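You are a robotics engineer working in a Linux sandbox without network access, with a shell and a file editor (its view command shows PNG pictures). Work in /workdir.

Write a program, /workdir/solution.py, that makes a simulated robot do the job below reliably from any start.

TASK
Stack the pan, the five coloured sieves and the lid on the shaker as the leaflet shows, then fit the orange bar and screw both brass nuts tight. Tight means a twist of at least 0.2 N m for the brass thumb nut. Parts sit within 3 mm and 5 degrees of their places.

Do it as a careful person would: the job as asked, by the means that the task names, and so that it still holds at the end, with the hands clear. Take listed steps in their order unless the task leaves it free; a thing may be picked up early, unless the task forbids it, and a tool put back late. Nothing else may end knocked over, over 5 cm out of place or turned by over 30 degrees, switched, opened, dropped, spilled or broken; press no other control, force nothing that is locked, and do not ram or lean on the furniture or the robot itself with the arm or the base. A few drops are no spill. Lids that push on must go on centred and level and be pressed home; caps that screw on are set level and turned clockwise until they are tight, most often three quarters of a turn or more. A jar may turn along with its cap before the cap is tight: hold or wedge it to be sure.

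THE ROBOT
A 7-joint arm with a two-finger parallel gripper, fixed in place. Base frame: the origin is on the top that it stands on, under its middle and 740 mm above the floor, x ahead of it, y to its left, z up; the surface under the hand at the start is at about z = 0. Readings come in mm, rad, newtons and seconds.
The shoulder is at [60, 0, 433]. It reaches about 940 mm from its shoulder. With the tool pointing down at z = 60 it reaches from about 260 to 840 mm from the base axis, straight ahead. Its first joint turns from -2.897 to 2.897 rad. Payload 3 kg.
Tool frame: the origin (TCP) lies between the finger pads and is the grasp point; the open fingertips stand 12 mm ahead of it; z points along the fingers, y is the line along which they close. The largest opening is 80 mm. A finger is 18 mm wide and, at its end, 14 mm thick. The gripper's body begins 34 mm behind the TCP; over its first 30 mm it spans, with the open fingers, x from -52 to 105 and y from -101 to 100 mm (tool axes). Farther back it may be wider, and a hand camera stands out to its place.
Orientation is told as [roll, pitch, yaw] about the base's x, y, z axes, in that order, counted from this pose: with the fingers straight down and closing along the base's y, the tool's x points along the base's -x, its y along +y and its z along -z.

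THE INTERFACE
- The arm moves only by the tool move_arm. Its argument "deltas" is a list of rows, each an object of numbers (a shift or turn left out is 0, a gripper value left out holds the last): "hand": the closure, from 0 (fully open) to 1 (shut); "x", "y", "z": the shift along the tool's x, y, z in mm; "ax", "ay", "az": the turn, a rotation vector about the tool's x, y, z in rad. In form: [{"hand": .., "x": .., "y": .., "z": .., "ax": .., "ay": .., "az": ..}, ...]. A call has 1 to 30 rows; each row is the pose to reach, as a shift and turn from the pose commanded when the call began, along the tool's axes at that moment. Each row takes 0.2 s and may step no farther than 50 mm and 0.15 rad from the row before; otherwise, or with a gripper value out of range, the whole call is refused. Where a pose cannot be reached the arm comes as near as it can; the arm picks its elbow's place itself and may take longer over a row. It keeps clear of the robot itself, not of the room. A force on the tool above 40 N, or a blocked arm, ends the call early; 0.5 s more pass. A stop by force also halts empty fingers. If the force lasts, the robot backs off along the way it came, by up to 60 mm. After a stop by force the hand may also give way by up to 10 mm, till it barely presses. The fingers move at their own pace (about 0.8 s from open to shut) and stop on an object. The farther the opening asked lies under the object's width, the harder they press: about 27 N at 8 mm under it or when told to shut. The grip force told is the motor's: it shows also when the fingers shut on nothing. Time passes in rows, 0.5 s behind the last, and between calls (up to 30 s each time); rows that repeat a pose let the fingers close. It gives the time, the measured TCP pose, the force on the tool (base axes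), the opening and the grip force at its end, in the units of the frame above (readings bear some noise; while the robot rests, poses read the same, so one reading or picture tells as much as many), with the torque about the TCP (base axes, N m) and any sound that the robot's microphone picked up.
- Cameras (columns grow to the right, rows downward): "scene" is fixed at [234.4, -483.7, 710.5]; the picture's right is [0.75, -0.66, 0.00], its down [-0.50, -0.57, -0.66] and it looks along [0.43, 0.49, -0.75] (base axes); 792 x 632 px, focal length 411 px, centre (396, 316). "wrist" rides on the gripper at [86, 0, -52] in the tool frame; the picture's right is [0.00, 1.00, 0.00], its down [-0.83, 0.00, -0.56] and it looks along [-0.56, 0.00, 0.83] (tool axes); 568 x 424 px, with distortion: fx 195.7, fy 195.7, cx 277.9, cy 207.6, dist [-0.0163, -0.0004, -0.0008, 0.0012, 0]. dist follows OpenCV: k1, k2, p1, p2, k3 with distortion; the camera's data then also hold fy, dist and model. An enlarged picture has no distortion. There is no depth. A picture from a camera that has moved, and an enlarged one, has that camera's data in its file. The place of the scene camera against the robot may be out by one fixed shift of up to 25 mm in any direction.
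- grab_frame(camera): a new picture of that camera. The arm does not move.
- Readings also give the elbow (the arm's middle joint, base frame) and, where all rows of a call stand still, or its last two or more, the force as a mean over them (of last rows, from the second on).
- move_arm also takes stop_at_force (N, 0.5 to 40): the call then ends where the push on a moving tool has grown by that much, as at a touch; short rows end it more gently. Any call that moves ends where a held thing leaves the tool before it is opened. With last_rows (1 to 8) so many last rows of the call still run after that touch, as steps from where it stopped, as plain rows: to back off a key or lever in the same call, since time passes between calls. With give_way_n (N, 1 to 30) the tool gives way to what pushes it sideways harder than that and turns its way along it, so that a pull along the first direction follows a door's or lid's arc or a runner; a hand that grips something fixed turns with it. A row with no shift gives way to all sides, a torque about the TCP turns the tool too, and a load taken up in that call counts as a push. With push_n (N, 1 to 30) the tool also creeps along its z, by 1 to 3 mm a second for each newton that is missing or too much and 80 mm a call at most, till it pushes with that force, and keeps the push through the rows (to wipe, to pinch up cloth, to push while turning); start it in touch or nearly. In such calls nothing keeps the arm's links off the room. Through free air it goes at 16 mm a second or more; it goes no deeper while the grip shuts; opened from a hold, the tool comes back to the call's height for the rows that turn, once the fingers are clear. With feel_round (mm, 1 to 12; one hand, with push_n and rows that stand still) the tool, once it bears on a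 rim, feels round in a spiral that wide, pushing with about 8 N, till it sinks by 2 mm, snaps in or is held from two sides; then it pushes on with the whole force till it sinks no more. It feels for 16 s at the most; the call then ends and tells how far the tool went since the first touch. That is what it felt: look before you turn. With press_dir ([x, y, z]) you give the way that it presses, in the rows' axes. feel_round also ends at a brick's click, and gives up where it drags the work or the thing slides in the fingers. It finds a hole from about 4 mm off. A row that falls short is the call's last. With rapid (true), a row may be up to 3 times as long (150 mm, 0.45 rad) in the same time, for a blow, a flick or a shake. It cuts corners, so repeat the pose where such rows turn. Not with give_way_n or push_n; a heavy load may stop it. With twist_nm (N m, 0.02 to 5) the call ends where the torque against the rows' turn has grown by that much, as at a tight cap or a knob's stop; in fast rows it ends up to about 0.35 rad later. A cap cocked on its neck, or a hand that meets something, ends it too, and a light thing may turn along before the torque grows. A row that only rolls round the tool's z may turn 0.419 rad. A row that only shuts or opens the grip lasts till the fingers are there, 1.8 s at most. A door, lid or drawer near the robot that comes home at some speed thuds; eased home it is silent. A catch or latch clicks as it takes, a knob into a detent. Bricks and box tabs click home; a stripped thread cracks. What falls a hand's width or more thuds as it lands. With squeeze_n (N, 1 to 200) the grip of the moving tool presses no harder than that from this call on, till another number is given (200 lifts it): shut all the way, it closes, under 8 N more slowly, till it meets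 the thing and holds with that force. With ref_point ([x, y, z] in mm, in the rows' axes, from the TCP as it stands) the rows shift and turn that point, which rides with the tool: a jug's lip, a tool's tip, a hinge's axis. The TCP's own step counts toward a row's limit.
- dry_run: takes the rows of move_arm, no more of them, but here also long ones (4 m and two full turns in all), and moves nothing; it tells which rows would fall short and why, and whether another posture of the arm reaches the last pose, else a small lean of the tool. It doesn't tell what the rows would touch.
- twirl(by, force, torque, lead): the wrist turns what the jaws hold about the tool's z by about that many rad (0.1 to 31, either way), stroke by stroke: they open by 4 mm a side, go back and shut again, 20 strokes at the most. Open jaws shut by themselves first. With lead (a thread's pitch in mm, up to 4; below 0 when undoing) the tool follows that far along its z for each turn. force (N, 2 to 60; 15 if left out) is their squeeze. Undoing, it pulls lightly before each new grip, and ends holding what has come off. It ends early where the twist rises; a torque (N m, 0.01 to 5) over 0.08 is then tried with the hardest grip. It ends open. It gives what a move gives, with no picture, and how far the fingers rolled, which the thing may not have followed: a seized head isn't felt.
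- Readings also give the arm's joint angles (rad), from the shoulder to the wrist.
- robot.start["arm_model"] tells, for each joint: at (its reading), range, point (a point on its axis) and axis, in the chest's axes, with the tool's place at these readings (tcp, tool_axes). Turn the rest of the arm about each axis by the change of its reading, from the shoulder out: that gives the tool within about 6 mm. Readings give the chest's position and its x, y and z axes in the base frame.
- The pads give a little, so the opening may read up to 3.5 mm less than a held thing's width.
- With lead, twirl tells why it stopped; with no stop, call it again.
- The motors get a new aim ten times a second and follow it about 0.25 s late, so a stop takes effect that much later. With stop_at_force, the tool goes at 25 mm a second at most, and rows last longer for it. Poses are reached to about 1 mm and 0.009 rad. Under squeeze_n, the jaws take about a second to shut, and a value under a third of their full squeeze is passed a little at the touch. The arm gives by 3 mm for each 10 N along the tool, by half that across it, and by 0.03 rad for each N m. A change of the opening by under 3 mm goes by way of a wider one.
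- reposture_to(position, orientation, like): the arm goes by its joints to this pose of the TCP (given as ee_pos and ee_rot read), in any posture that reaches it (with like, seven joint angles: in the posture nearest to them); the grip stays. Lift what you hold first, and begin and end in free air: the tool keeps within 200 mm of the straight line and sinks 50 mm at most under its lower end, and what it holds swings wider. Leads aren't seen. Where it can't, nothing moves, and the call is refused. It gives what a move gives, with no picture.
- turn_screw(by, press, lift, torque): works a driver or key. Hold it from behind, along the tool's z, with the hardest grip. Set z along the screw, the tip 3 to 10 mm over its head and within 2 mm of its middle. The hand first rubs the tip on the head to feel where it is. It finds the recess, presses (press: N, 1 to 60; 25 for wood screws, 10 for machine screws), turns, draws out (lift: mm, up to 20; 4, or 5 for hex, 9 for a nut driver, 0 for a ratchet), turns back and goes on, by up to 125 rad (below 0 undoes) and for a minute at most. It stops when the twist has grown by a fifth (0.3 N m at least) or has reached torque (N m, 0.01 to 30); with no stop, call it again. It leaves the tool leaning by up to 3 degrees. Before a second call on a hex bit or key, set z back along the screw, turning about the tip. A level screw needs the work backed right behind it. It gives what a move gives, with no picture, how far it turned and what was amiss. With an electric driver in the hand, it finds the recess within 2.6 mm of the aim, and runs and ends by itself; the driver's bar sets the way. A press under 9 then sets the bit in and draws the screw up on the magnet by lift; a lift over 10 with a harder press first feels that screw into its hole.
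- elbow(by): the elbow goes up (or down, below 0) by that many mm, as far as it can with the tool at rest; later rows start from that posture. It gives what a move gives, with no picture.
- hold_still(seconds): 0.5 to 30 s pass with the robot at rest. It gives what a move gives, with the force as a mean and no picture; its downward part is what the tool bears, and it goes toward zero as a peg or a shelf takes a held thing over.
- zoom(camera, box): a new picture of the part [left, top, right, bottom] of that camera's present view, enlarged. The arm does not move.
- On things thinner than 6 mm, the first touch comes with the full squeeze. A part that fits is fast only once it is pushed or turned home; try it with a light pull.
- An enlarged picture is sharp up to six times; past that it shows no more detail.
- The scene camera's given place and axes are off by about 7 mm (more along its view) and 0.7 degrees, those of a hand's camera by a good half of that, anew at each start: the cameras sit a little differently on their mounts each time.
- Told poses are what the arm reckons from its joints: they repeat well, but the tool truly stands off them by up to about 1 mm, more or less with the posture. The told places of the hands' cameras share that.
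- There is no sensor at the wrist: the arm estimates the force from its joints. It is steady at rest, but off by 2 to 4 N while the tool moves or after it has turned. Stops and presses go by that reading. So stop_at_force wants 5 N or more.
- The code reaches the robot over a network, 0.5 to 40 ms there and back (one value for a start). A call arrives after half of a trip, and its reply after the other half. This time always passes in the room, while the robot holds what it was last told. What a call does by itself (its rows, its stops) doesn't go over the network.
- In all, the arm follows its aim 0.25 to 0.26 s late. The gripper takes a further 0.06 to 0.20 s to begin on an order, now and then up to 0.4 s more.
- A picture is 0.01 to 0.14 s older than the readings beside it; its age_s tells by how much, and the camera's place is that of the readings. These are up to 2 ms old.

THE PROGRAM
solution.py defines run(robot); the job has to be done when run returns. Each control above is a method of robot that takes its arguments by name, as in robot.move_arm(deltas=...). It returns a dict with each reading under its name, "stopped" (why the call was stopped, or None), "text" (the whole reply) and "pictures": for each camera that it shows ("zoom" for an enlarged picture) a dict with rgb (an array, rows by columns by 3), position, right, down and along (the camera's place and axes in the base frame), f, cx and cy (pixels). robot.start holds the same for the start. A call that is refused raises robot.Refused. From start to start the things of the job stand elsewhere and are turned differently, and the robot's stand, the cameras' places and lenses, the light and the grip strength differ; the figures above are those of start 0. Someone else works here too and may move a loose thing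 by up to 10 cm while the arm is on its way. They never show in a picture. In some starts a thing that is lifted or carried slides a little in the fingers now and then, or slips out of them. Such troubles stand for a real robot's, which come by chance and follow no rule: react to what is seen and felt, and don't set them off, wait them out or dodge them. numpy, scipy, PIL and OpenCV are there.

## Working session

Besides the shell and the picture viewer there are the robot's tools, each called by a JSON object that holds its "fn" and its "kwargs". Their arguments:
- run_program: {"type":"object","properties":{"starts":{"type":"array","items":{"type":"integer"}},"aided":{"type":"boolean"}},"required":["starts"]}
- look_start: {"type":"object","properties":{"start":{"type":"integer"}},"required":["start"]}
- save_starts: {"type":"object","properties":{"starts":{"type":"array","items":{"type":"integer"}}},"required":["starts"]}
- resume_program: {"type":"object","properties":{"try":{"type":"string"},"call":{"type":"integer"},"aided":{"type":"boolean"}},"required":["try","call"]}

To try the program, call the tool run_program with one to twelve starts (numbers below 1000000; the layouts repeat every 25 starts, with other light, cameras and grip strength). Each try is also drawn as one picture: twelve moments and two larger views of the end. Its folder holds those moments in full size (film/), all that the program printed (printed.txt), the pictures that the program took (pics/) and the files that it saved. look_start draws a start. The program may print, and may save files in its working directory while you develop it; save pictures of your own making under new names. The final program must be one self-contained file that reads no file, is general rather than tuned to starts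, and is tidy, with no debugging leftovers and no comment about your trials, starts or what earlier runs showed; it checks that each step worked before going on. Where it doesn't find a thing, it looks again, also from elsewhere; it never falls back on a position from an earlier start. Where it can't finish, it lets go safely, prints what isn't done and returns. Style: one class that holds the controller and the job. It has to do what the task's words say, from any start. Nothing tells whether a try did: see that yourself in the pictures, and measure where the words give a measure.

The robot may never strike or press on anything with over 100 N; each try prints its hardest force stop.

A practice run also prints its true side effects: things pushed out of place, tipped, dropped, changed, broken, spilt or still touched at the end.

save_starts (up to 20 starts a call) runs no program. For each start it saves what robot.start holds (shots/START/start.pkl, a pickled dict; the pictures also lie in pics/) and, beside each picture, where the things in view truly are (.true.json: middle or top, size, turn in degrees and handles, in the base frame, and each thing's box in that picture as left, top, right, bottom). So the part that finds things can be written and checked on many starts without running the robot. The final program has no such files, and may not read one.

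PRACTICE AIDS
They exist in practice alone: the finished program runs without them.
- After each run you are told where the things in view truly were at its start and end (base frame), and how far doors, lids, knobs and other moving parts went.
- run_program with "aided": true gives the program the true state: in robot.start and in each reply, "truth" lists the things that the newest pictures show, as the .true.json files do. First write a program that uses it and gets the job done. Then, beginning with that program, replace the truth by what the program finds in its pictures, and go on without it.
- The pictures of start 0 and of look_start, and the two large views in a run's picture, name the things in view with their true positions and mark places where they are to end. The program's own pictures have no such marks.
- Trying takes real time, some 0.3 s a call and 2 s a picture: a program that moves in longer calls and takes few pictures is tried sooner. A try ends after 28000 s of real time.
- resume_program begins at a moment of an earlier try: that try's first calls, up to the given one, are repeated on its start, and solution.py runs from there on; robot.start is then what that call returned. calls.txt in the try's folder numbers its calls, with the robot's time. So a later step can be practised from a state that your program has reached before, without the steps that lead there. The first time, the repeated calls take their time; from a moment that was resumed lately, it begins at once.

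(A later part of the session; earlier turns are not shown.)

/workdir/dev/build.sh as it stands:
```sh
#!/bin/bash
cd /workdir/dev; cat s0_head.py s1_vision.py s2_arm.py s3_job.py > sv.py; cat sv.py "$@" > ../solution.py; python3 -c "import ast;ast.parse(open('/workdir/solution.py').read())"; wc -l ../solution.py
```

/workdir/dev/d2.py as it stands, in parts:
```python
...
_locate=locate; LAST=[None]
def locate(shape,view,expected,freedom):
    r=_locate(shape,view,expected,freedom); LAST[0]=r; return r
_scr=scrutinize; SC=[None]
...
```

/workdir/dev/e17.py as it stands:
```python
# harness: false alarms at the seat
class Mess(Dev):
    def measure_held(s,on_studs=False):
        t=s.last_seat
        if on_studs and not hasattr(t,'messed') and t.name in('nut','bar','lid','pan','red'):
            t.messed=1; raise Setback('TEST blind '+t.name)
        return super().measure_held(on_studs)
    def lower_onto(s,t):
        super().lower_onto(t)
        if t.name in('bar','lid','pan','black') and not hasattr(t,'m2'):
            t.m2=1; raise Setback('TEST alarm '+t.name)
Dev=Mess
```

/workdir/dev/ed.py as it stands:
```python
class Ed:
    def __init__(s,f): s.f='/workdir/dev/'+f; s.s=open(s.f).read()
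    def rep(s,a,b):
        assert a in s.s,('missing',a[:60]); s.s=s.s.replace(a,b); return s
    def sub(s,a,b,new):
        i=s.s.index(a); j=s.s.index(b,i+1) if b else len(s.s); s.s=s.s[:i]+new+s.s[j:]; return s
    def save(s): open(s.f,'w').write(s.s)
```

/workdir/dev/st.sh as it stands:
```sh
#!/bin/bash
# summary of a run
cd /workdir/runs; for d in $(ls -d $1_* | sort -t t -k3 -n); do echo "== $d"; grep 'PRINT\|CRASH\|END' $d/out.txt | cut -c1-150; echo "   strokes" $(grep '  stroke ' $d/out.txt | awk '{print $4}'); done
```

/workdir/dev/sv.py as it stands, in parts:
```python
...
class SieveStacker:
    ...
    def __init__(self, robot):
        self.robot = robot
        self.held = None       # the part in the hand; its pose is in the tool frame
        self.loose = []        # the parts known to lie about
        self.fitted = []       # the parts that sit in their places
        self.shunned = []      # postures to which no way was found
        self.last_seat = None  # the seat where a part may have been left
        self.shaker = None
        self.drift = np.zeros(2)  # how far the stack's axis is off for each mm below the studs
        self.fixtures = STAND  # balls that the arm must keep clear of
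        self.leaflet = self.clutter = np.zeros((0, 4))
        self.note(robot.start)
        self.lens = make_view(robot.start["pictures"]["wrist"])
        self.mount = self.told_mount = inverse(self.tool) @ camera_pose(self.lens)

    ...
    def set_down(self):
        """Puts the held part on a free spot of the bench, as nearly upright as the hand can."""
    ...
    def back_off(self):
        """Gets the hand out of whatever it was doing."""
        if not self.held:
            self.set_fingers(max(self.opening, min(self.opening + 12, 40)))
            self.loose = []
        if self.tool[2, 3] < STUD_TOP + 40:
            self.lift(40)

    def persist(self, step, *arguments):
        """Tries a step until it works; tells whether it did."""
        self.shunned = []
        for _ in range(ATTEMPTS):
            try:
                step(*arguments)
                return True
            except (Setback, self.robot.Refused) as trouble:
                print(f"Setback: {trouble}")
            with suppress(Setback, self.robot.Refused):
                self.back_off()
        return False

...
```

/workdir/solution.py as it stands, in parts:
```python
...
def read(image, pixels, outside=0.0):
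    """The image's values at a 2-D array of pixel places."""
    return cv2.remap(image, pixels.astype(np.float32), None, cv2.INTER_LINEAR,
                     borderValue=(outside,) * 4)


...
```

```bash
cd /workdir/dev; python3 - <<'E'
from ed import Ed
Ed('d2.py').rep("""def locate(shape,view,expected,freedom):
    r=_locate(shape,view,expected,freedom)""","""def locate(*a):
    r=_locate(*a)""").save()
E
./build.sh d2.py e17.py; python3 -c "import ast;ast.parse(open('../solution.py').read())"
```

```text
1682 ../solution.py
```

{"fn": "run_program", "kwargs": {"starts": [310,321,312,306]}}

```text
start 310: the program ran to its end; ended at 918 s after 675 calls; force stops 0; side effects: none; picture: runs/045_start310/film.png
truly, at the start (base frame, mm): sieve pan middle [654.0, -397.0, 15.0], turned -65.0 degrees; blue sieve middle [248.0, 35.0, 15.0], turned -59.0 degrees; green sieve middle [682.0, -227.0, 15.0], turned -49.0 degrees; yellow sieve middle [409.0, -34.0, 15.0], turned -11.0 degrees; red sieve middle [399.0, -287.0, 15.0], turned -37.0 degrees; black sieve middle [358.0, 131.0, 15.0], turned 72.0 degrees; sieve lid middle [463.0, -421.0, 14.0], turned 142.0 degrees; clamp bar middle [579.0, -83.0, 6.0], turned -46.0 degrees; brass thumb nut middle [850.0, -224.0, 7.0], turned -85.0 degrees; brass thumb nut middle [783.0, -353.0, 7.0], turned 87.0 degrees
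truly, at the end (base frame, mm): sieve pan middle [471.0, -181.0, 51.0], turned 41.0 degrees; blue sieve middle [470.0, -181.0, 75.0], turned 119.0 degrees; green sieve middle [470.0, -180.0, 99.0], turned -110.0 degrees; yellow sieve middle [470.0, -180.0, 123.0], turned 3.0 degrees; red sieve middle [470.0, -180.0, 147.0], turned -37.0 degrees; black sieve middle [470.0, -180.0, 171.0], turned 11.0 degrees; sieve lid middle [471.0, -181.0, 194.0], turned -173.0 degrees; clamp bar middle [471.0, -181.0, 214.0], turned -45.0 degrees; brass thumb nut middle [523.0, -233.0, 227.0], turned 8.0 degrees; brass thumb nut middle [418.0, -128.0, 227.0], turned -177.0 degrees; sieve leaflet middle [713.0, 64.0, 133.0], turned -46.0 degrees; bearing bar middle [737.0, -433.0, 15.0], turned -45.0 degrees

start 321: the program ran to its end; ended at 896 s after 628 calls; force stops 0; side effects: none; picture: runs/045_start321/film.png
truly, at the start (base frame, mm): sieve pan middle [390.0, -362.0, 15.0], turned 61.0 degrees; blue sieve middle [211.0, 34.0, 15.0], turned -72.0 degrees; green sieve middle [608.0, -154.0, 15.0], turned 62.0 degrees; yellow sieve middle [321.0, -42.0, 15.0], turned -80.0 degrees; red sieve middle [482.0, -5.0, 15.0], turned -93.0 degrees; black sieve middle [349.0, 133.0, 15.0], turned 76.0 degrees; sieve lid middle [620.0, -321.0, 14.0], turned -10.0 degrees; clamp bar middle [760.0, -220.0, 6.0], turned 164.0 degrees; brass thumb nut middle [462.0, -298.0, 7.0], turned -136.0 degrees; brass thumb nut middle [492.0, -506.0, 7.0], turned -179.0 degrees
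truly, at the end (base frame, mm): sieve pan middle [435.0, -145.0, 51.0], turned 163.0 degrees; blue sieve middle [435.0, -145.0, 75.0], turned -90.0 degrees; green sieve middle [435.0, -145.0, 99.0], turned -87.0 degrees; yellow sieve middle [435.0, -145.0, 123.0], turned 99.0 degrees; red sieve middle [435.0, -145.0, 147.0], turned -3.0 degrees; black sieve middle [435.0, -145.0, 171.0], turned -1.0 degrees; sieve lid middle [435.0, -146.0, 194.0], turned 20.0 degrees; clamp bar middle [434.0, -146.0, 214.0], turned 135.0 degrees; brass thumb nut middle [383.0, -93.0, 227.0], turned -43.0 degrees; brass thumb nut middle [487.0, -197.0, 227.0], turned -176.0 degrees; bearing bar middle [701.0, -397.0, 15.0], turned -45.0 degrees; sieve leaflet middle [632.0, 132.0, 133.0], turned -40.0 degrees

start 312: the program ran to its end; ended at 948 s after 685 calls; force stops 0; side effects: none; picture: runs/045_start312/film.png
truly, at the start (base frame, mm): sieve pan middle [306.0, 786.0, 15.0], turned 36.0 degrees; blue sieve middle [-45.0, 263.0, 15.0], turned 26.0 degrees; green sieve middle [332.0, 575.0, 15.0], turned -45.0 degrees; yellow sieve middle [316.0, 352.0, 15.0], turned -178.0 degrees; red sieve middle [108.0, 298.0, 15.0], turned 53.0 degrees; black sieve middle [-170.0, 388.0, 15.0], turned 54.0 degrees; sieve lid middle [219.0, 677.0, 14.0], turned 18.0 degrees; clamp bar middle [48.0, 528.0, 6.0], turned 26.0 degrees; brass thumb nut middle [457.0, 462.0, 7.0], turned 45.0 degrees; brass thumb nut middle [476.0, 601.0, 7.0], turned 116.0 degrees
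truly, at the end (base frame, mm): sieve pan middle [180.0, 470.0, 51.0], turned 66.0 degrees; blue sieve middle [181.0, 471.0, 75.0], turned -62.0 degrees; green sieve middle [181.0, 470.0, 99.0], turned 13.0 degrees; yellow sieve middle [181.0, 470.0, 123.0], turned -163.0 degrees; red sieve middle [181.0, 471.0, 147.0], turned -157.0 degrees; black sieve middle [180.0, 470.0, 171.0], turned -37.0 degrees; sieve lid middle [180.0, 470.0, 194.0], turned 36.0 degrees; clamp bar middle [180.0, 471.0, 214.0], turned 45.0 degrees; brass thumb nut middle [128.0, 418.0, 227.0], turned 112.0 degrees; brass thumb nut middle [233.0, 523.0, 227.0], turned 110.0 degrees; sieve leaflet middle [11.0, 716.0, 133.0], turned 46.0 degrees; bearing bar middle [433.0, 737.0, 15.0], turned 45.0 degrees

start 306: the program ran to its end; ended at 883 s after 624 calls; force stops 0; side effects: none; picture: runs/045_start306/film.png
truly, at the start (base frame, mm): sieve pan middle [284.0, -763.0, 15.0], turned -78.0 degrees; blue sieve middle [16.0, -456.0, 15.0], turned -30.0 degrees; green sieve middle [-7.0, -658.0, 15.0], turned -68.0 degrees; yellow sieve middle [296.0, -292.0, 15.0], turned 86.0 degrees; red sieve middle [27.0, -311.0, 15.0], turned 134.0 degrees; black sieve middle [187.0, -273.0, 15.0], turned -85.0 degrees; sieve lid middle [260.0, -628.0, 14.0], turned -54.0 degrees; clamp bar middle [293.0, -461.0, 6.0], turned -70.0 degrees; brass thumb nut middle [78.0, -783.0, 7.0], turned 125.0 degrees; brass thumb nut middle [161.0, -616.0, 7.0], turned -43.0 degrees
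truly, at the end (base frame, mm): sieve pan middle [155.0, -460.0, 51.0], turned -2.0 degrees; blue sieve middle [155.0, -460.0, 75.0], turned 0.0 degrees; green sieve middle [155.0, -460.0, 99.0], turned 34.0 degrees; yellow sieve middle [155.0, -460.0, 123.0], turned 42.0 degrees; red sieve middle [155.0, -460.0, 147.0], turned 129.0 degrees; black sieve middle [155.0, -461.0, 171.0], turned -116.0 degrees; sieve lid middle [156.0, -460.0, 194.0], turned -39.0 degrees; clamp bar middle [156.0, -461.0, 214.0], turned -90.0 degrees; brass thumb nut middle [155.0, -534.0, 227.0], turned 88.0 degrees; brass thumb nut middle [155.0, -386.0, 227.0], turned -79.0 degrees; sieve leaflet middle [482.0, -426.0, 133.0], turned -90.0 degrees; bearing bar middle [165.0, -827.0, 15.0], turned -90.0 degrees
```

```bash
cd /workdir/dev; ./st.sh 045 | cut -c1-220
```

```text
== 045_start306
  62.0 PRINT Setback: TEST blind pan
  77.7 PRINT Setback: TEST alarm pan
 162.2 PRINT Setback: the green isn't where it was seen
 249.7 PRINT Setback: TEST blind red
 301.4 PRINT Setback: TEST alarm black
 381.7 PRINT Setback: TEST blind lid
 397.3 PRINT Setback: TEST alarm lid
 479.0 PRINT Setback: TEST blind bar
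 498.3 PRINT Setback: TEST alarm bar
 607.7 PRINT Setback: TEST blind nut
 753.9 PRINT Setback: TEST blind nut
 882.6 PRINT The stack is built and clamped.
 882.6 END grip 43.3 real 887 shaker [ 154.93 -460.02] -90.0
   strokes 0.43+ 0.45+
== 045_start310
  66.6 PRINT Setback: TEST blind pan
  82.2 PRINT Setback: TEST alarm pan
 247.7 PRINT Setback: TEST blind red
 293.8 PRINT Setback: TEST alarm black
 366.1 PRINT Setback: TEST blind lid
 381.2 PRINT Setback: TEST alarm lid
 457.0 PRINT Setback: TEST blind bar
 474.1 PRINT Setback: TEST alarm bar
 553.0 PRINT Setback: TEST blind nut
 732.0 PRINT Setback: TEST blind nut
 918.4 PRINT The stack is built and clamped.
 918.4 END grip 43.5 real 932 shaker [ 470.47 -180.38] -45.0
   strokes 0.29+ 0.35+ 0.30+ 0.28+ 0.35+
== 045_start312
  68.1 PRINT Setback: TEST blind pan
  83.6 PRINT Setback: TEST alarm pan
 202.7 PRINT Setback: the green slipped out of the fingers
 298.2 PRINT Setback: TEST blind red
 347.0 PRINT Setback: TEST alarm black
 426.6 PRINT Setback: TEST blind lid
 441.6 PRINT Setback: TEST alarm lid
 553.4 PRINT Setback: TEST blind bar
 571.1 PRINT Setback: TEST alarm bar
 666.3 PRINT Setback: TEST blind nut
 794.9 PRINT Setback: the nut isn't where it was seen
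 826.0 PRINT Setback: TEST blind nut
 947.5 PRINT The stack is built and clamped.
 947.5 END grip 27.3 real 951 shaker [179.48 469.95] 45.1
   strokes 0.37+ 0.38+
== 045_start321
  64.5 PRINT Setback: TEST blind pan
  80.3 PRINT Setback: TEST alarm pan
 300.7 PRINT Setback: TEST blind red
 347.1 PRINT Setback: TEST alarm black
 423.4 PRINT Setback: TEST blind lid
 441.4 PRINT Setback: TEST alarm lid
 512.5 PRINT Setback: TEST blind bar
 531.8 PRINT Setback: TEST alarm bar
 631.8 PRINT Setback: TEST blind nut
 773.5 PRINT Setback: TEST blind nut
 895.6 PRINT The stack is built and clamped.
 895.6 END grip 36.4 real 893 shaker [ 434.99 -144.92] -45.1
   strokes 0.46+ 0.45+
```

```bash
cd /workdir/dev; cat s0_head.py; wc -l s*_*.py
```

```text
"""Builds the sieve stack on the shaker and clamps it with the bar and the two nuts.

Lengths are in mm and angles in rad. A pose is a 4 x 4 matrix in the base frame. A part's own
frame has its origin in the middle of its foot, with z pointing up through it.
"""
import itertools
from collections import Counter
from contextlib import suppress
from functools import cache
from types import SimpleNamespace

import cv2
import numpy as np
from scipy.sparse.csgraph import dijkstra
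from scipy.spatial.distance import cdist
from scipy.spatial.transform import Rotation

# ------------------------------------------------------------------------------------- the kit

STACK = ("pan", "blue", "green", "yellow", "red", "black", "lid")  # as on the leaflet, bottom up
SEAT_Z = 36.0        # top of the shaker's mat
NEST_PITCH = 24.0    # height that each nested sieve adds
ROD_X = 74.0         # each rod's distance from the shaker's middle
BAR_Z = 208.0        # the rods' shoulders
NUT_Z = 220.0        # top of the fitted bar
STUD_TOP = 237.0
THREAD_START = 227.5  # a nut slips down the stud this far before its thread takes
THREAD_PITCH = 1.25
NUT_TORQUE = 0.2     # N m
LEAFLET_WIDTH, LEAFLET_HEIGHT, LEAFLET_LEAN = 420.0, 297.0, 0.47
LEAST_QUALITY = 0.55  # share of a shape's outline that must lie on edges for it to count as seen
MAP_STEP = 4

# Each part's usual hue (degrees), saturation and brightness compared with that of bare steel.
STEEL_BRIGHTNESS = 150
COLOURS = {"pan": (33, 0.1, 1.12), "blue": (227, 0.63, 1.35), "green": (130, 0.5, 1.15),
           "yellow": (44, 0.74, 1.6), "red": (3, 0.68, 1.4), "black": (33, 0.1, 0.54),
           "lid": (0, 0, 0.43), "bar": (19, 0.63, 1.35), "nut": (37, 0.78, 1.05)}

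# The solid: tubes (inner radius, outer radius, bottom, top) and boxes (half x, half y, top).
# Its clear edges: circles, holes and the underside's circles (x, radius, z), frames (half x,
# half y, z) and the flanks of posts (x, radius, bottom, top); face is the height of the clearest.
# paint and steel: circles along which its colour and its bare steel show. grips: where the
# fingertips go (x, y, z); there the part is width thick and the fingers open to gape.
# overlap: how far it sinks into its seat.
SHAPES = {
    "sieve": dict(
        half=(39, 39), height=30, face=30,
        tubes=[(0, 34, 0, 1), (36, 38.8, 6, 7.8), (36.5, 37.7, 1, 29)],
        circles=[(0, 38.85, 29.45), (0, 36.2, 29.45), (0, 39.25, 7.8), (0, 38, 8.3),
                 (0, 36.25, 19.8)],
        paint=[(0, 37.5, 30), (0, 36.2, 24.5)], steel=[(0, 24, 7), (0, 36.2, 14)],
        grips=[(0, 37, 15), (0, -37, 15)], width=3, gape=22, overlap=6),
    "lid": dict(
        half=(39, 39), height=27, face=9,
        tubes=[(0, 34, 0, 6), (0, 38.5, 6, 8.6), (0, 11.5, 9, 26.5)],
        circles=[(0, 38.7, 8.7), (0, 11.7, 26.7), (0, 11.9, 8.85)],
        paint=[(0, 6, 27)],
        grips=[(0, 0, 12)], width=23.5, gape=40, overlap=6),
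    "nut": dict(
        half=(13.5, 13.5), height=14, face=14,
        tubes=[(4.3, 7.8, 0, 4), (4.3, 12.3, 4, 14)],
        circles=[(0, 12.44, 14), (0, 13.1, 4.7)], holes=[(0, 4.14, 14)],
        underside=[(0, 4.14, 0), (0, 7.95, 0), (0, 12.44, 4), (0, 13.1, 13.3)],
        posts=[(0, 13.25, 5.5, 12.5), (0, 7.95, 0.5, 3.5)],
        paint=[(0, 8.5, 14), (0, 13, 9), (0, 10.5, 4)],
        grips=[(0, 0, 2.5)], width=25.5, gape=37, overlap=STUD_TOP - THREAD_START),
    "bar": dict(
        half=(90, 12), height=12, face=12,
        boxes=[(90, 12, 12)], frames=[(90, 12, 0), (90, 12, 12)],
        circles=[], holes=[(x, 4.65, 12) for x in (-ROD_X, ROD_X)],
        paint=[(x, 7, 12) for x in (-50, 0, 50)],
        grips=[(x, 0, 2.5) for x in (0, -30, 30)], width=24, gape=35, overlap=STUD_TOP - BAR_Z),
    "shaker": dict(
        boxes=[(87.5, 45.5, 34.5)], tubes=[(36.3, 40.7, 35, 40.5)], frames=[(88, 46, 35)],
        circles=[(0, 41.05, 41), (0, 36.1, 41)] + [
            (x, radius, z) for x in (-ROD_X, ROD_X) for radius, z in ((7, BAR_Z), (3, STUD_TOP))],
        posts=[(x, radius, bottom, top) for x in (-ROD_X, ROD_X)
               for radius, bottom, top in ((6.95, 150, 203), (3.97, 214, 234))]),
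}

# ------------------------------------------------------------------------------------ geometry


def shift(x=0.0, y=0.0, z=0.0):
    pose = np.eye(4)
    pose[:3, 3] = x, y, z
    return pose


def turn(x=0.0, y=0.0, z=0.0):
    """The pose that turns by this rotation vector."""
    pose = np.eye(4)
    pose[:3, :3] = cv2.Rodrigues(np.array([x, y, z], float))[0]
    return pose


FINGERS_DOWN = turn(y=np.pi)
inverse = np.linalg.inv


def apply(pose, points):
    return np.asarray(points) @ pose[:3, :3].T + pose[:3, 3]


def unit(vectors):
    return vectors / (np.linalg.norm(vectors, axis=-1, keepdims=True) + 1e-12)


def nudged(pose, step):
    """The pose after a shift and a turn (six numbers) along its own axes."""
    return pose @ shift(*step[:3]) @ turn(*step[3:])


def step_between(start, end):
    """The six numbers that nudge one pose into the other."""
    change = inverse(start) @ end
    return np.r_[change[:3, 3], Rotation.from_matrix(change[:3, :3]).as_rotvec()]


def distance(pose, other):
    return np.linalg.norm(pose[:3, 3] - other[:3, 3])


def tilt_of(pose):
    return np.arccos(np.clip(pose[2, 2], -1, 1))


def yaw_of(pose):
    return np.arctan2(pose[1, 0] - pose[0, 1], pose[0, 0] + pose[1, 1])


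def levelled(pose, z):
    """The pose set upright at this height."""
    return shift(pose[0, 3], pose[1, 3], z) @ turn(z=yaw_of(pose))


def ring(radius, z, count, x=0.0):
    angles = np.arange(count) * 2 * np.pi / count
    return np.c_[x + radius * np.cos(angles), radius * np.sin(angles), np.full(count, z)]


def lattice(*axes):
    """Every combination of the values given for each axis, as rows."""
    return np.stack(np.meshgrid(*axes, indexing="ij"), -1).reshape(-1, len(axes)).astype(float)


def span(half, step):
    """Values from -half to half, zero among them, at most step apart."""
    return np.linspace(-half, half, 2 * int(np.ceil(half / step)) + 1)


def balls_at(points, radius):
    return np.c_[points, np.full(len(points), radius)]


# --------------------------------------------------------------------------------------- parts


# How a part may rest on a surface. Only the nut is apt to tumble.
UPRIGHT = np.eye(4)
ON_ITS_SIDE = shift(z=13.5) @ turn(y=np.pi / 2) @ shift(z=-9)
UPSIDE_DOWN = shift(z=14) @ turn(y=np.pi)
HOVER = 50.0  # how far above a part the hand stops to look at it
LEANS = (0, 0.15, -0.15, 0.3, -0.3, 0.45, -0.42, 0.6, 0.8)  # any more, and the hand meets the bench


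def form_of(name):
    return name if name in SHAPES else "sieve"


def make_part(name, pose, doubt=0.0, rest=UPRIGHT):
    return SimpleNamespace(name=name, shape=SHAPES[form_of(name)], pose=pose, doubt=doubt,
                           rest=rest)


def footing(part):
    """The pose of the surface that a part rests on."""
    return part.pose @ inverse(part.rest)


def is_round(shape):
    return "frames" not in shape


def same_looks(shape, rest=UPRIGHT):
    """The turns about the vertical after which a resting shape takes up the same room."""
    count = 24 if is_round(shape) and abs(rest[2, 2]) > 0.5 else 2
    return [turn(z=2 * np.pi * i / count) for i in range(count)]


def leeway(shape, sideways, upward, tilt):
    """How far each of the six numbers of a shape's pose may be off."""
    yaw = 1e-3 if is_round(shape) else sideways / 70
    return np.array([sideways, sideways, upward, tilt, tilt, yaw])


def sits_at(pose, target, play=2.5):
    """Whether a measured pose, if there is one, is the target's, to within play in height."""
    if pose is None:
        return False
    x, y, z = apply(inverse(target.pose), pose[:3, 3])
    return np.hypot(x, y) < 2.8 and abs(z) + tilt_of(pose) * target.shape["half"][0] < play


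def covers(part, point, margin):
    """Whether a point lies over or under a part."""
    (x, y, _), (length, width) = apply(inverse(part.pose), point), part.shape["half"]
    return np.hypot(max(abs(x) - length + width, 0), y) < width + margin


def distinct(sightings):
    """The least doubtful sighting of each part. What looks like a nut on the bar is its hole."""
    parts = []
    for part in sorted(sightings, key=lambda sighting: (sighting.name == "nut", sighting.doubt)):
        if not any(covers(other, part.pose[:3, 3], 9) for other in parts):
            parts.append(part)
    return parts


def fingertips_at(x, y, z, lean=0.0):
    """The tool pose, leaning about the line that the fingers close along, with their tips at z."""
    return shift(x, y, z + 12 * np.cos(lean) + 9 * abs(np.sin(lean))) @ FINGERS_DOWN @ turn(y=lean)


def approaches(part, places, cost):
    """The ways of bringing the fingertips down to some places at a part; squarely costs least."""
    base, ways = footing(part), []
    tips = lattice([-9, 9], np.array([-1, 1]) * (part.shape["gape"] / 2 + 14), 12)
    for place, lean in itertools.product(places, LEANS):
        hover, work = (base @ place @ fingertips_at(0, 0, z, lean) for z in (HOVER, 0))
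        if apply(work, tips)[:, 2].min() > 1:
            slant = tilt_of(inverse(part.pose) @ work @ FINGERS_DOWN)
            ways.append((cost + 20 * slant * (3 + slant), [hover, work]))
    return ways


def handholds(part):
    """Where the fingertips may go to draw a part along the bench, and how far they are open.

    They press on its top or reach into it; a far sieve is hooked by one finger of the open hand.
    """
    if form_of(part.name) == "sieve":
        return [(shift(z=23), 0), (shift(0, 32, 27.5) @ turn(x=-0.24) @ shift(0, 40), 80)]
    return [(shift(z=part.shape["height"]), 0)]


def bulk(part):
    """A part's upper faces as balls (x, y, z, radius)."""
    shape = part.shape
    points = [lattice(span(x - 2, 12), span(y - 2, 25), top - 2)
              for x, y, top in shape.get("boxes", ())]
    points += [ring(outer - 2, top - 2, int(8 + outer / 2.5))
               for _, outer, _, top in shape.get("tubes", ())[-2:]]
    points.append(ring(shape["half"][1] / 2, 2, 6))
    return balls_at(apply(part.pose, np.concatenate(points)), 2.5)


def shaker_bulk(pose):
    """The shaker's base with its knob (either way round), feet, rods and studs, as balls."""
    balls = np.concatenate([
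        lattice(span(87, 10), span(45, 15), SEAT_Z - 8, 8), [(60, -52, 17, 9), (-60, 52, 17, 9)],
        lattice([-104, 104], span(6, 6), 0, 7),
        lattice([-ROD_X, ROD_X], 0, np.arange(BAR_Z - 4, SEAT_Z, -6), 7.5),
        lattice([-ROD_X, ROD_X], 0, np.arange(STUD_TOP - 3, BAR_Z, -5), 4.5)])
    return np.c_[apply(pose, balls[:, :3]), balls[:, 3]]


   268 s0_head.py
   458 s1_vision.py
   145 s2_arm.py
   723 s3_job.py
   544 s3_v026.py
   663 s3_v030.py
   704 s3_v038.py
  3505 total
```

```bash
cd /workdir/dev; cp s3_job.py s3_v045.py; python3 - <<'E'
from ed import Ed
e=Ed('s3_job.py')
e.rep("""        self.robot = robot
""","""        self.robot = robot
        self.troubles = (Setback, robot.Refused, ValueError, cv2.error)  # or a useless picture
""")
e.rep("except (Setback, self.robot.Refused) as trouble:","except self.troubles as trouble:")
e.rep("""            with suppress(Setback, self.robot.Refused):
                self.back_off()""","""            with suppress(*self.troubles):
                self.back_off()""")
e.rep("""            with suppress(Setback, self.robot.Refused):
                self.set_down()""","""            with suppress(*self.troubles):
                self.set_down()""")
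e.rep("  # or a useless picture","")
e.save()
E
./build.sh d2.py; python3 -c "import ast;ast.parse(open('../solution.py').read())"; awk 'length>100' sv.py
```

```text
1671 ../solution.py
```

{"fn": "run_program", "kwargs": {"starts": [337,338,339,340,341,342,343,344,345,346,347,348]}}

```text
start 337: the program ran to its end; ended at 758 s after 546 calls; force stops 0; side effects: none; picture: runs/046_start337/film.png
truly, at the start (base frame, mm): sieve pan middle [305.0, 786.0, 15.0], turned 36.0 degrees; blue sieve middle [-45.0, 263.0, 15.0], turned 26.0 degrees; green sieve middle [332.0, 575.0, 15.0], turned -45.0 degrees; yellow sieve middle [316.0, 352.0, 15.0], turned -178.0 degrees; red sieve middle [108.0, 298.0, 15.0], turned 53.0 degrees; black sieve middle [-170.0, 388.0, 15.0], turned 54.0 degrees; sieve lid middle [219.0, 677.0, 14.0], turned 18.0 degrees; clamp bar middle [48.0, 528.0, 6.0], turned 26.0 degrees; brass thumb nut middle [457.0, 462.0, 7.0], turned 45.0 degrees; brass thumb nut middle [476.0, 601.0, 7.0], turned 116.0 degrees
truly, at the end (base frame, mm): sieve pan middle [180.0, 470.0, 51.0], turned 143.0 degrees; blue sieve middle [180.0, 470.0, 75.0], turned -80.0 degrees; green sieve middle [180.0, 470.0, 99.0], turned 15.0 degrees; yellow sieve middle [181.0, 471.0, 123.0], turned -162.0 degrees; red sieve middle [181.0, 470.0, 147.0], turned -156.0 degrees; black sieve middle [180.0, 470.0, 171.0], turned -38.0 degrees; sieve lid middle [180.0, 471.0, 194.0], turned 18.0 degrees; clamp bar middle [181.0, 470.0, 214.0], turned 45.0 degrees; brass thumb nut middle [128.0, 418.0, 227.0], turned 150.0 degrees; brass thumb nut middle [233.0, 523.0, 227.0], turned 104.0 degrees; sieve leaflet middle [11.0, 716.0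, 133.0], turned 46.0 degrees; bearing bar middle [433.0, 737.0, 15.0], turned 45.0 degrees

start 338: the program ran to its end; ended at 736 s after 476 calls; force stops 0; side effects: none; picture: runs/046_start338/film.png
truly, at the start (base frame, mm): sieve pan middle [765.0, -312.0, 15.0], turned -172.0 degrees; blue sieve middle [240.0, -71.0, 15.0], turned -106.0 degrees; green sieve middle [538.0, -563.0, 15.0], turned -93.0 degrees; yellow sieve middle [634.0, -129.0, 15.0], turned 64.0 degrees; red sieve middle [395.0, -98.0, 15.0], turned 9.0 degrees; black sieve middle [471.0, -1.0, 15.0], turned 44.0 degrees; sieve lid middle [558.0, -358.0, 14.0], turned -55.0 degrees; clamp bar middle [342.0, -296.0, 6.0], turned -105.0 degrees; brass thumb nut middle [448.0, -401.0, 7.0], turned -131.0 degrees; brass thumb nut middle [515.0, -442.0, 7.0], turned 140.0 degrees
truly, at the end (base frame, mm): sieve pan middle [506.0, -216.0, 51.0], turned 140.0 degrees; blue sieve middle [506.0, -216.0, 75.0], turned -180.0 degrees; green sieve middle [505.0, -216.0, 99.0], turned -78.0 degrees; yellow sieve middle [506.0, -216.0, 123.0], turned 33.0 degrees; red sieve middle [506.0, -216.0, 147.0], turned -6.0 degrees; black sieve middle [506.0, -216.0, 171.0], turned -18.0 degrees; sieve lid middle [506.0, -215.0, 194.0], turned 20.0 degrees; clamp bar middle [505.0, -216.0, 214.0], turned -45.0 degrees; brass thumb nut middle [558.0, -268.0, 227.0], turned -158.0 degrees; brass thumb nut middle [453.0, -163.0, 227.0], turned 83.0 degrees; sieve leaflet middle [738.0, 26.0, 133.0], turned -39.0 degrees; bearing bar middle [772.0, -468.0, 15.0], turned -45.0 degrees

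start 339: the program ran to its end; ended at 596 s after 426 calls; force stops 0; side effects: none; picture: runs/046_start339/film.png
truly, at the start (base frame, mm): sieve pan middle [326.0, -735.0, 15.0], turned 62.0 degrees; blue sieve middle [12.0, -177.0, 15.0], turned -117.0 degrees; green sieve middle [24.0, -604.0, 15.0], turned -15.0 degrees; yellow sieve middle [216.0, -275.0, 15.0], turned 150.0 degrees; red sieve middle [58.0, -287.0, 15.0], turned -68.0 degrees; black sieve middle [-65.0, -414.0, 15.0], turned 16.0 degrees; sieve lid middle [235.0, -625.0, 14.0], turned -90.0 degrees; clamp bar middle [239.0, -448.0, 6.0], turned -66.0 degrees; brass thumb nut middle [107.0, -645.0, 7.0], turned -167.0 degrees; brass thumb nut middle [-26.0, -791.0, 7.0], turned -84.0 degrees; sieve leaflet middle [435.0, -424.0, 133.0], turned -96.0 degrees
truly, at the end (base frame, mm): sieve pan middle [105.0, -460.0, 51.0], turned 136.0 degrees; blue sieve middle [105.0, -460.0, 75.0], turned -117.0 degrees; green sieve middle [105.0, -460.0, 99.0], turned 46.0 degrees; yellow sieve middle [105.0, -460.0, 123.0], turned 119.0 degrees; red sieve middle [105.0, -460.0, 147.0], turned -68.0 degrees; black sieve middle [105.0, -459.0, 171.0], turned 30.0 degrees; sieve lid middle [105.0, -460.0, 194.0], turned -105.0 degrees; clamp bar middle [105.0, -460.0, 214.0], turned -90.0 degrees; brass thumb nut middle [105.0, -386.0, 227.0], turned 127.0 degrees; brass thumb nut middle [105.0, -534.0, 227.0], turned -105.0 degrees; sieve leaflet middle [435.0, -424.0, 133.0], turned -96.0 degrees; bearing bar middle [115.0, -827.0, 15.0], turned -90.0 degrees

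start 340: the program ran to its end; ended at 574 s after 402 calls; force stops 0; side effects: none; picture: runs/046_start340/film.png
truly, at the start (base frame, mm): sieve pan middle [757.0, 302.0, 15.0], turned 97.0 degrees; blue sieve middle [277.0, 146.0, 15.0], turned 130.0 degrees; green sieve middle [585.0, 9.0, 15.0], turned 108.0 degrees; yellow sieve middle [318.0, 293.0, 15.0], turned 26.0 degrees; red sieve middle [455.0, 68.0, 15.0], turned -117.0 degrees; black sieve middle [141.0, 243.0, 15.0], turned 10.0 degrees; sieve lid middle [712.0, 104.0, 14.0], turned -72.0 degrees; clamp bar middle [496.0, 343.0, 6.0], turned -20.0 degrees; brass thumb nut middle [667.0, 308.0, 7.0], turned -94.0 degrees; brass thumb nut middle [688.0, 381.0, 7.0], turned 16.0 degrees
truly, at the end (base frame, mm): sieve pan middle [460.0, 205.0, 51.0], turned 66.0 degrees; blue sieve middle [460.0, 205.0, 75.0], turned -21.0 degrees; green sieve middle [460.0, 205.0, 99.0], turned 122.0 degrees; yellow sieve middle [460.0, 205.0, 123.0], turned 26.0 degrees; red sieve middle [460.0, 205.0, 147.0], turned -117.0 degrees; black sieve middle [460.0, 205.0, 171.0], turned -78.0 degrees; sieve lid middle [461.0, 205.0, 194.0], turned -42.0 degrees; clamp bar middle [460.0, 205.0, 214.0], turned 179.0 degrees; brass thumb nut middle [534.0, 205.0, 227.0], turned -88.0 degrees; brass thumb nut middle [386.0, 205.0, 227.0], turned -8.0 degrees; bearing bar middle [827.0, 215.0, 15.0], turned 0.0 degrees; sieve leaflet middle [387.0, 533.0, 133.0], turned -4.0 degrees

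start 341: the program ran to its end; ended at 616 s after 450 calls; force stops 0; side effects: none; picture: runs/046_start341/film.png
truly, at the start (base frame, mm): sieve pan middle [717.0, -263.0, 15.0], turned 19.0 degrees; blue sieve middle [272.0, 40.0, 15.0], turned -55.0 degrees; green sieve middle [498.0, -368.0, 15.0], turned 121.0 degrees; yellow sieve middle [387.0, -35.0, 15.0], turned -37.0 degrees; red sieve middle [370.0, -319.0, 15.0], turned -98.0 degrees; black sieve middle [400.0, 142.0, 15.0], turned 140.0 degrees; sieve lid middle [444.0, -480.0, 14.0], turned -164.0 degrees; clamp bar middle [575.0, -75.0, 6.0], turned -53.0 degrees; brass thumb nut middle [608.0, -196.0, 7.0], turned 130.0 degrees; brass thumb nut middle [823.0, -311.0, 7.0], turned -32.0 degrees; sieve leaflet middle [707.0, 51.0, 133.0], turned -54.0 degrees
truly, at the end (base frame, mm): sieve pan middle [470.0, -180.0, 51.0], turned 19.0 degrees; blue sieve middle [470.0, -180.0, 75.0], turned 125.0 degrees; green sieve middle [470.0, -181.0, 99.0], turned 123.0 degrees; yellow sieve middle [470.0, -180.0, 123.0], turned -56.0 degrees; red sieve middle [470.0, -181.0, 147.0], turned -96.0 degrees; black sieve middle [470.0, -181.0, 171.0], turned 79.0 degrees; sieve lid middle [470.0, -180.0, 194.0], turned -135.0 degrees; clamp bar middle [470.0, -181.0, 214.0], turned -45.0 degrees; brass thumb nut middle [523.0, -233.0, 227.0], turned 134.0 degrees; brass thumb nut middle [418.0, -128.0, 227.0], turned 176.0 degrees; sieve leaflet middle [707.0, 51.0, 133.0], turned -54.0 degrees; bearing bar middle [737.0, -433.0, 15.0], turned -45.0 degrees

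start 342: the program ran to its end; ended at 586 s after 416 calls; force stops 0; side effects: none; picture: runs/046_start342/film.png
truly, at the start (base frame, mm): sieve pan middle [860.0, -271.0, 15.0], turned -44.0 degrees; blue sieve middle [244.0, -29.0, 15.0], turned -47.0 degrees; green sieve middle [547.0, -415.0, 15.0], turned 120.0 degrees; yellow sieve middle [379.0, -274.0, 15.0], turned -126.0 degrees; red sieve middle [424.0, -39.0, 15.0], turned -73.0 degrees; black sieve middle [346.0, 104.0, 15.0], turned -132.0 degrees; sieve lid middle [687.0, -306.0, 14.0], turned -87.0 degrees; clamp bar middle [315.0, -175.0, 6.0], turned -130.0 degrees; brass thumb nut middle [486.0, -356.0, 7.0], turned 15.0 degrees; brass thumb nut middle [770.0, -380.0, 7.0], turned -60.0 degrees
truly, at the end (base frame, mm): sieve pan middle [506.0, -216.0, 51.0], turned -46.0 degrees; blue sieve middle [506.0, -216.0, 75.0], turned -33.0 degrees; green sieve middle [506.0, -217.0, 99.0], turned 135.0 degrees; yellow sieve middle [506.0, -216.0, 123.0], turned -127.0 degrees; red sieve middle [505.0, -216.0, 147.0], turned 169.0 degrees; black sieve middle [506.0, -216.0, 171.0], turned 168.0 degrees; sieve lid middle [506.0, -216.0, 194.0], turned -57.0 degrees; clamp bar middle [505.0, -216.0, 214.0], turned -45.0 degrees; brass thumb nut middle [558.0, -268.0, 227.0], turned -37.0 degrees; brass thumb nut middle [453.0, -163.0, 227.0], turned 96.0 degrees; sieve leaflet middle [741.0, 31.0, 133.0], turned -40.0 degrees; bearing bar middle [772.0, -468.0, 15.0], turned -45.0 degrees

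start 343: the program ran to its end; ended at 544 s after 390 calls; force stops 0; side effects: none; picture: runs/046_start343/film.png
truly, at the start (base frame, mm): sieve pan middle [741.0, 332.0, 15.0], turned 144.0 degrees; blue sieve middle [277.0, 144.0, 15.0], turned -52.0 degrees; green sieve middle [637.0, -4.0, 15.0], turned -62.0 degrees; yellow sieve middle [340.0, 340.0, 15.0], turned -140.0 degrees; red sieve middle [484.0, 35.0, 15.0], turned 163.0 degrees; black sieve middle [161.0, 388.0, 15.0], turned -24.0 degrees; sieve lid middle [650.0, 211.0, 14.0], turned -177.0 degrees; clamp bar middle [577.0, 342.0, 6.0], turned 174.0 degrees; brass thumb nut middle [610.0, 113.0, 7.0], turned 162.0 degrees; brass thumb nut middle [758.0, 68.0, 7.0], turned -175.0 degrees; sieve leaflet middle [505.0, 531.0, 133.0], turned 0.0 degrees
truly, at the end (base frame, mm): sieve pan middle [460.0, 205.0, 51.0], turned -139.0 degrees; blue sieve middle [460.0, 205.0, 75.0], turned 158.0 degrees; green sieve middle [460.0, 205.0, 99.0], turned -47.0 degrees; yellow sieve middle [460.0, 205.0, 123.0], turned 145.0 degrees; red sieve middle [460.0, 205.0, 147.0], turned 163.0 degrees; black sieve middle [461.0, 205.0, 171.0], turned -85.0 degrees; sieve lid middle [461.0, 205.0, 194.0], turned -162.0 degrees; clamp bar middle [460.0, 205.0, 214.0], turned -180.0 degrees; brass thumb nut middle [386.0, 205.0, 227.0], turned 126.0 degrees; brass thumb nut middle [534.0, 205.0, 227.0], turned 177.0 degrees; sieve leaflet middle [505.0, 531.0, 133.0], turned 0.0 degrees; bearing bar middle [827.0, 215.0, 15.0], turned 0.0 degrees

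start 344: the program ran to its end; ended at 584 s after 420 calls; force stops 0; side effects: none; picture: runs/046_start344/film.png
truly, at the start (base frame, mm): sieve pan middle [780.0, -347.0, 15.0], turned -48.0 degrees; blue sieve middle [248.0, -24.0, 15.0], turned -62.0 degrees; green sieve middle [421.0, -413.0, 15.0], turned -117.0 degrees; yellow sieve middle [479.0, -57.0, 15.0], turned -19.0 degrees; red sieve middle [305.0, -283.0, 15.0], turned 169.0 degrees; black sieve middle [351.0, 44.0, 15.0], turned -32.0 degrees; sieve lid middle [711.0, -242.0, 14.0], turned -75.0 degrees; clamp bar middle [468.0, -287.0, 6.0], turned 133.0 degrees; brass thumb nut middle [607.0, -468.0, 7.0], turned -156.0 degrees; brass thumb nut middle [638.0, -413.0, 7.0], turned 12.0 degrees
truly, at the end (base frame, mm): sieve pan middle [506.0, -216.0, 51.0], turned -18.0 degrees; blue sieve middle [506.0, -216.0, 75.0], turned -121.0 degrees; green sieve middle [506.0, -216.0, 99.0], turned -102.0 degrees; yellow sieve middle [506.0, -216.0, 123.0], turned 115.0 degrees; red sieve middle [506.0, -217.0, 147.0], turned 168.0 degrees; black sieve middle [506.0, -217.0, 171.0], turned -91.0 degrees; sieve lid middle [506.0, -216.0, 194.0], turned -60.0 degrees; clamp bar middle [505.0, -216.0, 214.0], turned 135.0 degrees; brass thumb nut middle [453.0, -163.0, 227.0], turned -151.0 degrees; brass thumb nut middle [558.0, -268.0, 227.0], turned 17.0 degrees; sieve leaflet middle [751.0, -42.0, 133.0], turned -46.0 degrees; bearing bar middle [772.0, -468.0, 15.0], turned -45.0 degrees

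start 345: the program ran to its end; ended at 724 s after 514 calls; force stops 0; side effects: none; picture: runs/046_start345/film.png
truly, at the start (base frame, mm): sieve pan middle [874.0, -204.0, 15.0], turned 59.0 degrees; blue sieve middle [258.0, -3.0, 15.0], turned -74.0 degrees; green sieve middle [636.0, -424.0, 15.0], turned 126.0 degrees; yellow sieve middle [406.0, -312.0, 15.0], turned 86.0 degrees; red sieve middle [320.0, -197.0, 15.0], turned 7.0 degrees; black sieve middle [370.0, 108.0, 15.0], turned -37.0 degrees; sieve lid middle [698.0, -296.0, 14.0], turned -15.0 degrees; clamp bar middle [561.0, -120.0, 6.0], turned -31.0 degrees; brass thumb nut middle [453.0, -455.0, 7.0], turned 55.0 degrees; brass thumb nut middle [496.0, -398.0, 7.0], turned -176.0 degrees; sieve leaflet middle [658.0, 80.0, 133.0], turned -53.0 degrees
truly, at the end (base frame, mm): sieve pan middle [506.0, -215.0, 51.0], turned 120.0 degrees; blue sieve middle [506.0, -215.0, 75.0], turned -77.0 degrees; green sieve middle [506.0, -216.0, 99.0], turned 21.0 degrees; yellow sieve middle [505.0, -216.0, 123.0], turned 86.0 degrees; red sieve middle [505.0, -216.0, 147.0], turned 7.0 degrees; black sieve middle [506.0, -216.0, 171.0], turned -96.0 degrees; sieve lid middle [506.0, -215.0, 194.0], turned -45.0 degrees; clamp bar middle [505.0, -215.0, 214.0], turned -45.0 degrees; brass thumb nut middle [558.0, -268.0, 227.0], turned 45.0 degrees; brass thumb nut middle [453.0, -163.0, 227.0], turned 100.0 degrees; bearing bar middle [772.0, -468.0, 15.0], turned -45.0 degrees; sieve leaflet middle [658.0, 80.0, 133.0], turned -53.0 degrees

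start 346: the program ran to its end; ended at 660 s after 437 calls; force stops 0; side effects: none; picture: runs/046_start346/film.png
truly, at the start (base frame, mm): sieve pan middle [390.0, -362.0, 15.0], turned 61.0 degrees; blue sieve middle [211.0, 34.0, 15.0], turned -72.0 degrees; green sieve middle [608.0, -154.0, 15.0], turned 62.0 degrees; yellow sieve middle [321.0, -42.0, 15.0], turned -80.0 degrees; red sieve middle [482.0, -5.0, 15.0], turned -93.0 degrees; black sieve middle [349.0, 133.0, 15.0], turned 76.0 degrees; sieve lid middle [620.0, -321.0, 14.0], turned -10.0 degrees; clamp bar middle [760.0, -220.0, 6.0], turned 164.0 degrees; brass thumb nut middle [462.0, -298.0, 7.0], turned -136.0 degrees; brass thumb nut middle [492.0, -506.0, 7.0], turned -179.0 degrees
truly, at the end (base frame, mm): sieve pan middle [434.0, -145.0, 51.0], turned 164.0 degrees; blue sieve middle [435.0, -145.0, 75.0], turned -91.0 degrees; green sieve middle [435.0, -144.0, 99.0], turned -84.0 degrees; yellow sieve middle [435.0, -145.0, 123.0], turned -168.0 degrees; red sieve middle [435.0, -145.0, 147.0], turned 131.0 degrees; black sieve middle [435.0, -145.0, 171.0], turned 0.0 degrees; sieve lid middle [435.0, -144.0, 194.0], turned 5.0 degrees; clamp bar middle [435.0, -145.0, 214.0], turned 135.0 degrees; brass thumb nut middle [383.0, -93.0, 227.0], turned -49.0 degrees; brass thumb nut middle [487.0, -197.0, 227.0], turned -172.0 degrees; bearing bar middle [701.0, -397.0, 15.0], turned -45.0 degrees; sieve leaflet middle [632.0, 132.0, 133.0], turned -40.0 degrees

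start 347: the program ran to its end; ended at 600 s after 428 calls; force stops 0; side effects: none; picture: runs/046_start347/film.png
truly, at the start (base frame, mm): sieve pan middle [569.0, -538.0, 15.0], turned -164.0 degrees; blue sieve middle [475.0, -16.0, 15.0], turned -25.0 degrees; green sieve middle [619.0, -390.0, 15.0], turned -45.0 degrees; yellow sieve middle [626.0, -117.0, 15.0], turned 143.0 degrees; red sieve middle [318.0, -143.0, 15.0], turned -105.0 degrees; black sieve middle [342.0, 154.0, 15.0], turned -177.0 degrees; sieve lid middle [678.0, -297.0, 14.0], turned -35.0 degrees; clamp bar middle [496.0, -386.0, 6.0], turned -49.0 degrees; brass thumb nut middle [733.0, -362.0, 7.0], turned -33.0 degrees; brass thumb nut middle [739.0, -187.0, 7.0], turned -56.0 degrees
truly, at the end (base frame, mm): sieve pan middle [470.0, -181.0, 51.0], turned -60.0 degrees; blue sieve middle [470.0, -180.0, 75.0], turned 81.0 degrees; green sieve middle [470.0, -180.0, 99.0], turned -61.0 degrees; yellow sieve middle [470.0, -180.0, 123.0], turned 112.0 degrees; red sieve middle [470.0, -181.0, 147.0], turned -120.0 degrees; black sieve middle [471.0, -180.0, 171.0], turned 108.0 degrees; sieve lid middle [471.0, -181.0, 194.0], turned -80.0 degrees; clamp bar middle [470.0, -180.0, 214.0], turned -45.0 degrees; brass thumb nut middle [523.0, -233.0, 227.0], turned -57.0 degrees; brass thumb nut middle [418.0, -128.0, 227.0], turned -80.0 degrees; sieve leaflet middle [744.0, 20.0, 133.0], turned -44.0 degrees; bearing bar middle [737.0, -433.0, 15.0], turned -45.0 degrees

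start 348: the program ran to its end; ended at 705 s after 520 calls; force stops 0; side effects: none; picture: runs/046_start348/film.png
truly, at the start (base frame, mm): sieve pan middle [293.0, 775.0, 15.0], turned -124.0 degrees; blue sieve middle [-96.0, 303.0, 15.0], turned 30.0 degrees; green sieve middle [346.0, 459.0, 15.0], turned 7.0 degrees; yellow sieve middle [3.0, 468.0, 15.0], turned -136.0 degrees; red sieve middle [69.0, 343.0, 15.0], turned 42.0 degrees; black sieve middle [310.0, 326.0, 15.0], turned 143.0 degrees; sieve lid middle [454.0, 548.0, 14.0], turned 20.0 degrees; clamp bar middle [144.0, 621.0, 6.0], turned -133.0 degrees; brass thumb nut middle [398.0, 659.0, 7.0], turned -134.0 degrees; brass thumb nut middle [290.0, 651.0, 7.0], turned -5.0 degrees
truly, at the end (base frame, mm): sieve pan middle [181.0, 470.0, 51.0], turned -66.0 degrees; blue sieve middle [180.0, 470.0, 75.0], turned -57.0 degrees; green sieve middle [180.0, 470.0, 99.0], turned 22.0 degrees; yellow sieve middle [180.0, 470.0, 123.0], turned -135.0 degrees; red sieve middle [180.0, 471.0, 147.0], turned -168.0 degrees; black sieve middle [181.0, 471.0, 171.0], turned 142.0 degrees; sieve lid middle [181.0, 471.0, 194.0], turned 50.0 degrees; clamp bar middle [181.0, 470.0, 214.0], turned -135.0 degrees; brass thumb nut middle [233.0, 523.0, 227.0], turned -160.0 degrees; brass thumb nut middle [128.0, 418.0, 227.0], turned -13.0 degrees; sieve leaflet middle [-23.0, 735.0, 133.0], turned 39.0 degrees; bearing bar middle [433.0, 737.0, 15.0], turned 45.0 degrees
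```

```bash
cd /workdir/dev; ./st.sh 046 | cut -c1-200
```

```text
== 046_start337
 122.8 PRINT Setback: the blue slipped out of the fingers
 757.6 PRINT The stack is built and clamped.
 757.6 END grip 27.6 real 914 shaker [179.86 470.05] 45.1
   strokes 0.32+ 0.27+ 0.27+ 0.25+ 0.39+
== 046_start338
  44.6 PRINT Setback: the pan isn't where it was seen
 735.6 PRINT The stack is built and clamped.
 735.6 END grip 36.3 real 1041 shaker [ 506.21 -216.22] -45.1
   strokes 0.45+ 0.36+
== 046_start339
  43.0 PRINT Setback: the pan isn't where it was seen
 326.6 PRINT Setback: the nut slipped out of the fingers
 595.9 PRINT The stack is built and clamped.
 595.9 END grip 28.5 real 790 shaker [ 104.74 -460.25] -90.0
   strokes 0.37+ 0.31+
== 046_start340
 574.1 PRINT The stack is built and clamped.
 574.1 END grip 36.5 real 789 shaker [460.07 205.57] -0.2
   strokes 0.42+ 0.33+
== 046_start341
 305.5 PRINT Setback: the nut slipped out of the fingers
 615.6 PRINT The stack is built and clamped.
 615.6 END grip 32.7 real 822 shaker [ 470.28 -180.16] -44.9
   strokes 0.36+ 0.28+ 0.48+
== 046_start342
 188.4 PRINT Setback: the fingers didn't close on the red
 586.0 PRINT The stack is built and clamped.
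 586.0 END grip 30.5 real 779 shaker [ 505.64 -215.89] -45.0
   strokes 0.33+ 0.54+
== 046_start343
 543.9 PRINT The stack is built and clamped.
 543.9 END grip 33.5 real 727 shaker [460.48 204.82] -0.2
   strokes 0.40+ 0.51+
== 046_start344
 583.6 PRINT The stack is built and clamped.
 583.6 END grip 40.5 real 776 shaker [ 505.54 -215.89] -45.0
   strokes 0.43+ 0.39+
== 046_start345
 264.0 PRINT Setback: the fingers didn't close on the lid
 724.0 PRINT The stack is built and clamped.
 724.0 END grip 34.1 real 927 shaker [ 505.48 -215.75] -45.0
   strokes 0.30+ 0.35+ 0.29+ 0.45+
== 046_start346
 174.6 PRINT Setback: the yellow slipped out of the fingers
 200.5 PRINT Setback: the yellow isn't where it was seen
 659.9 PRINT The stack is built and clamped.
 659.9 END grip 30.4 real 848 shaker [ 435.07 -145.03] -45.0
   strokes 0.36+ 0.31+
== 046_start347
  79.5 PRINT Setback: the blue isn't where it was seen
 599.8 PRINT The stack is built and clamped.
 599.8 END grip 44.0 real 779 shaker [ 469.55 -179.77] -44.8
   strokes 0.45+ 0.27+ 0.42+
== 046_start348
 705.2 PRINT The stack is built and clamped.
 705.2 END grip 24.5 real 916 shaker [180.24 469.99] 44.9
   strokes 0.23+ 0.32+ 0.20+ 0.22+ 0.25+ 0.31+
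```

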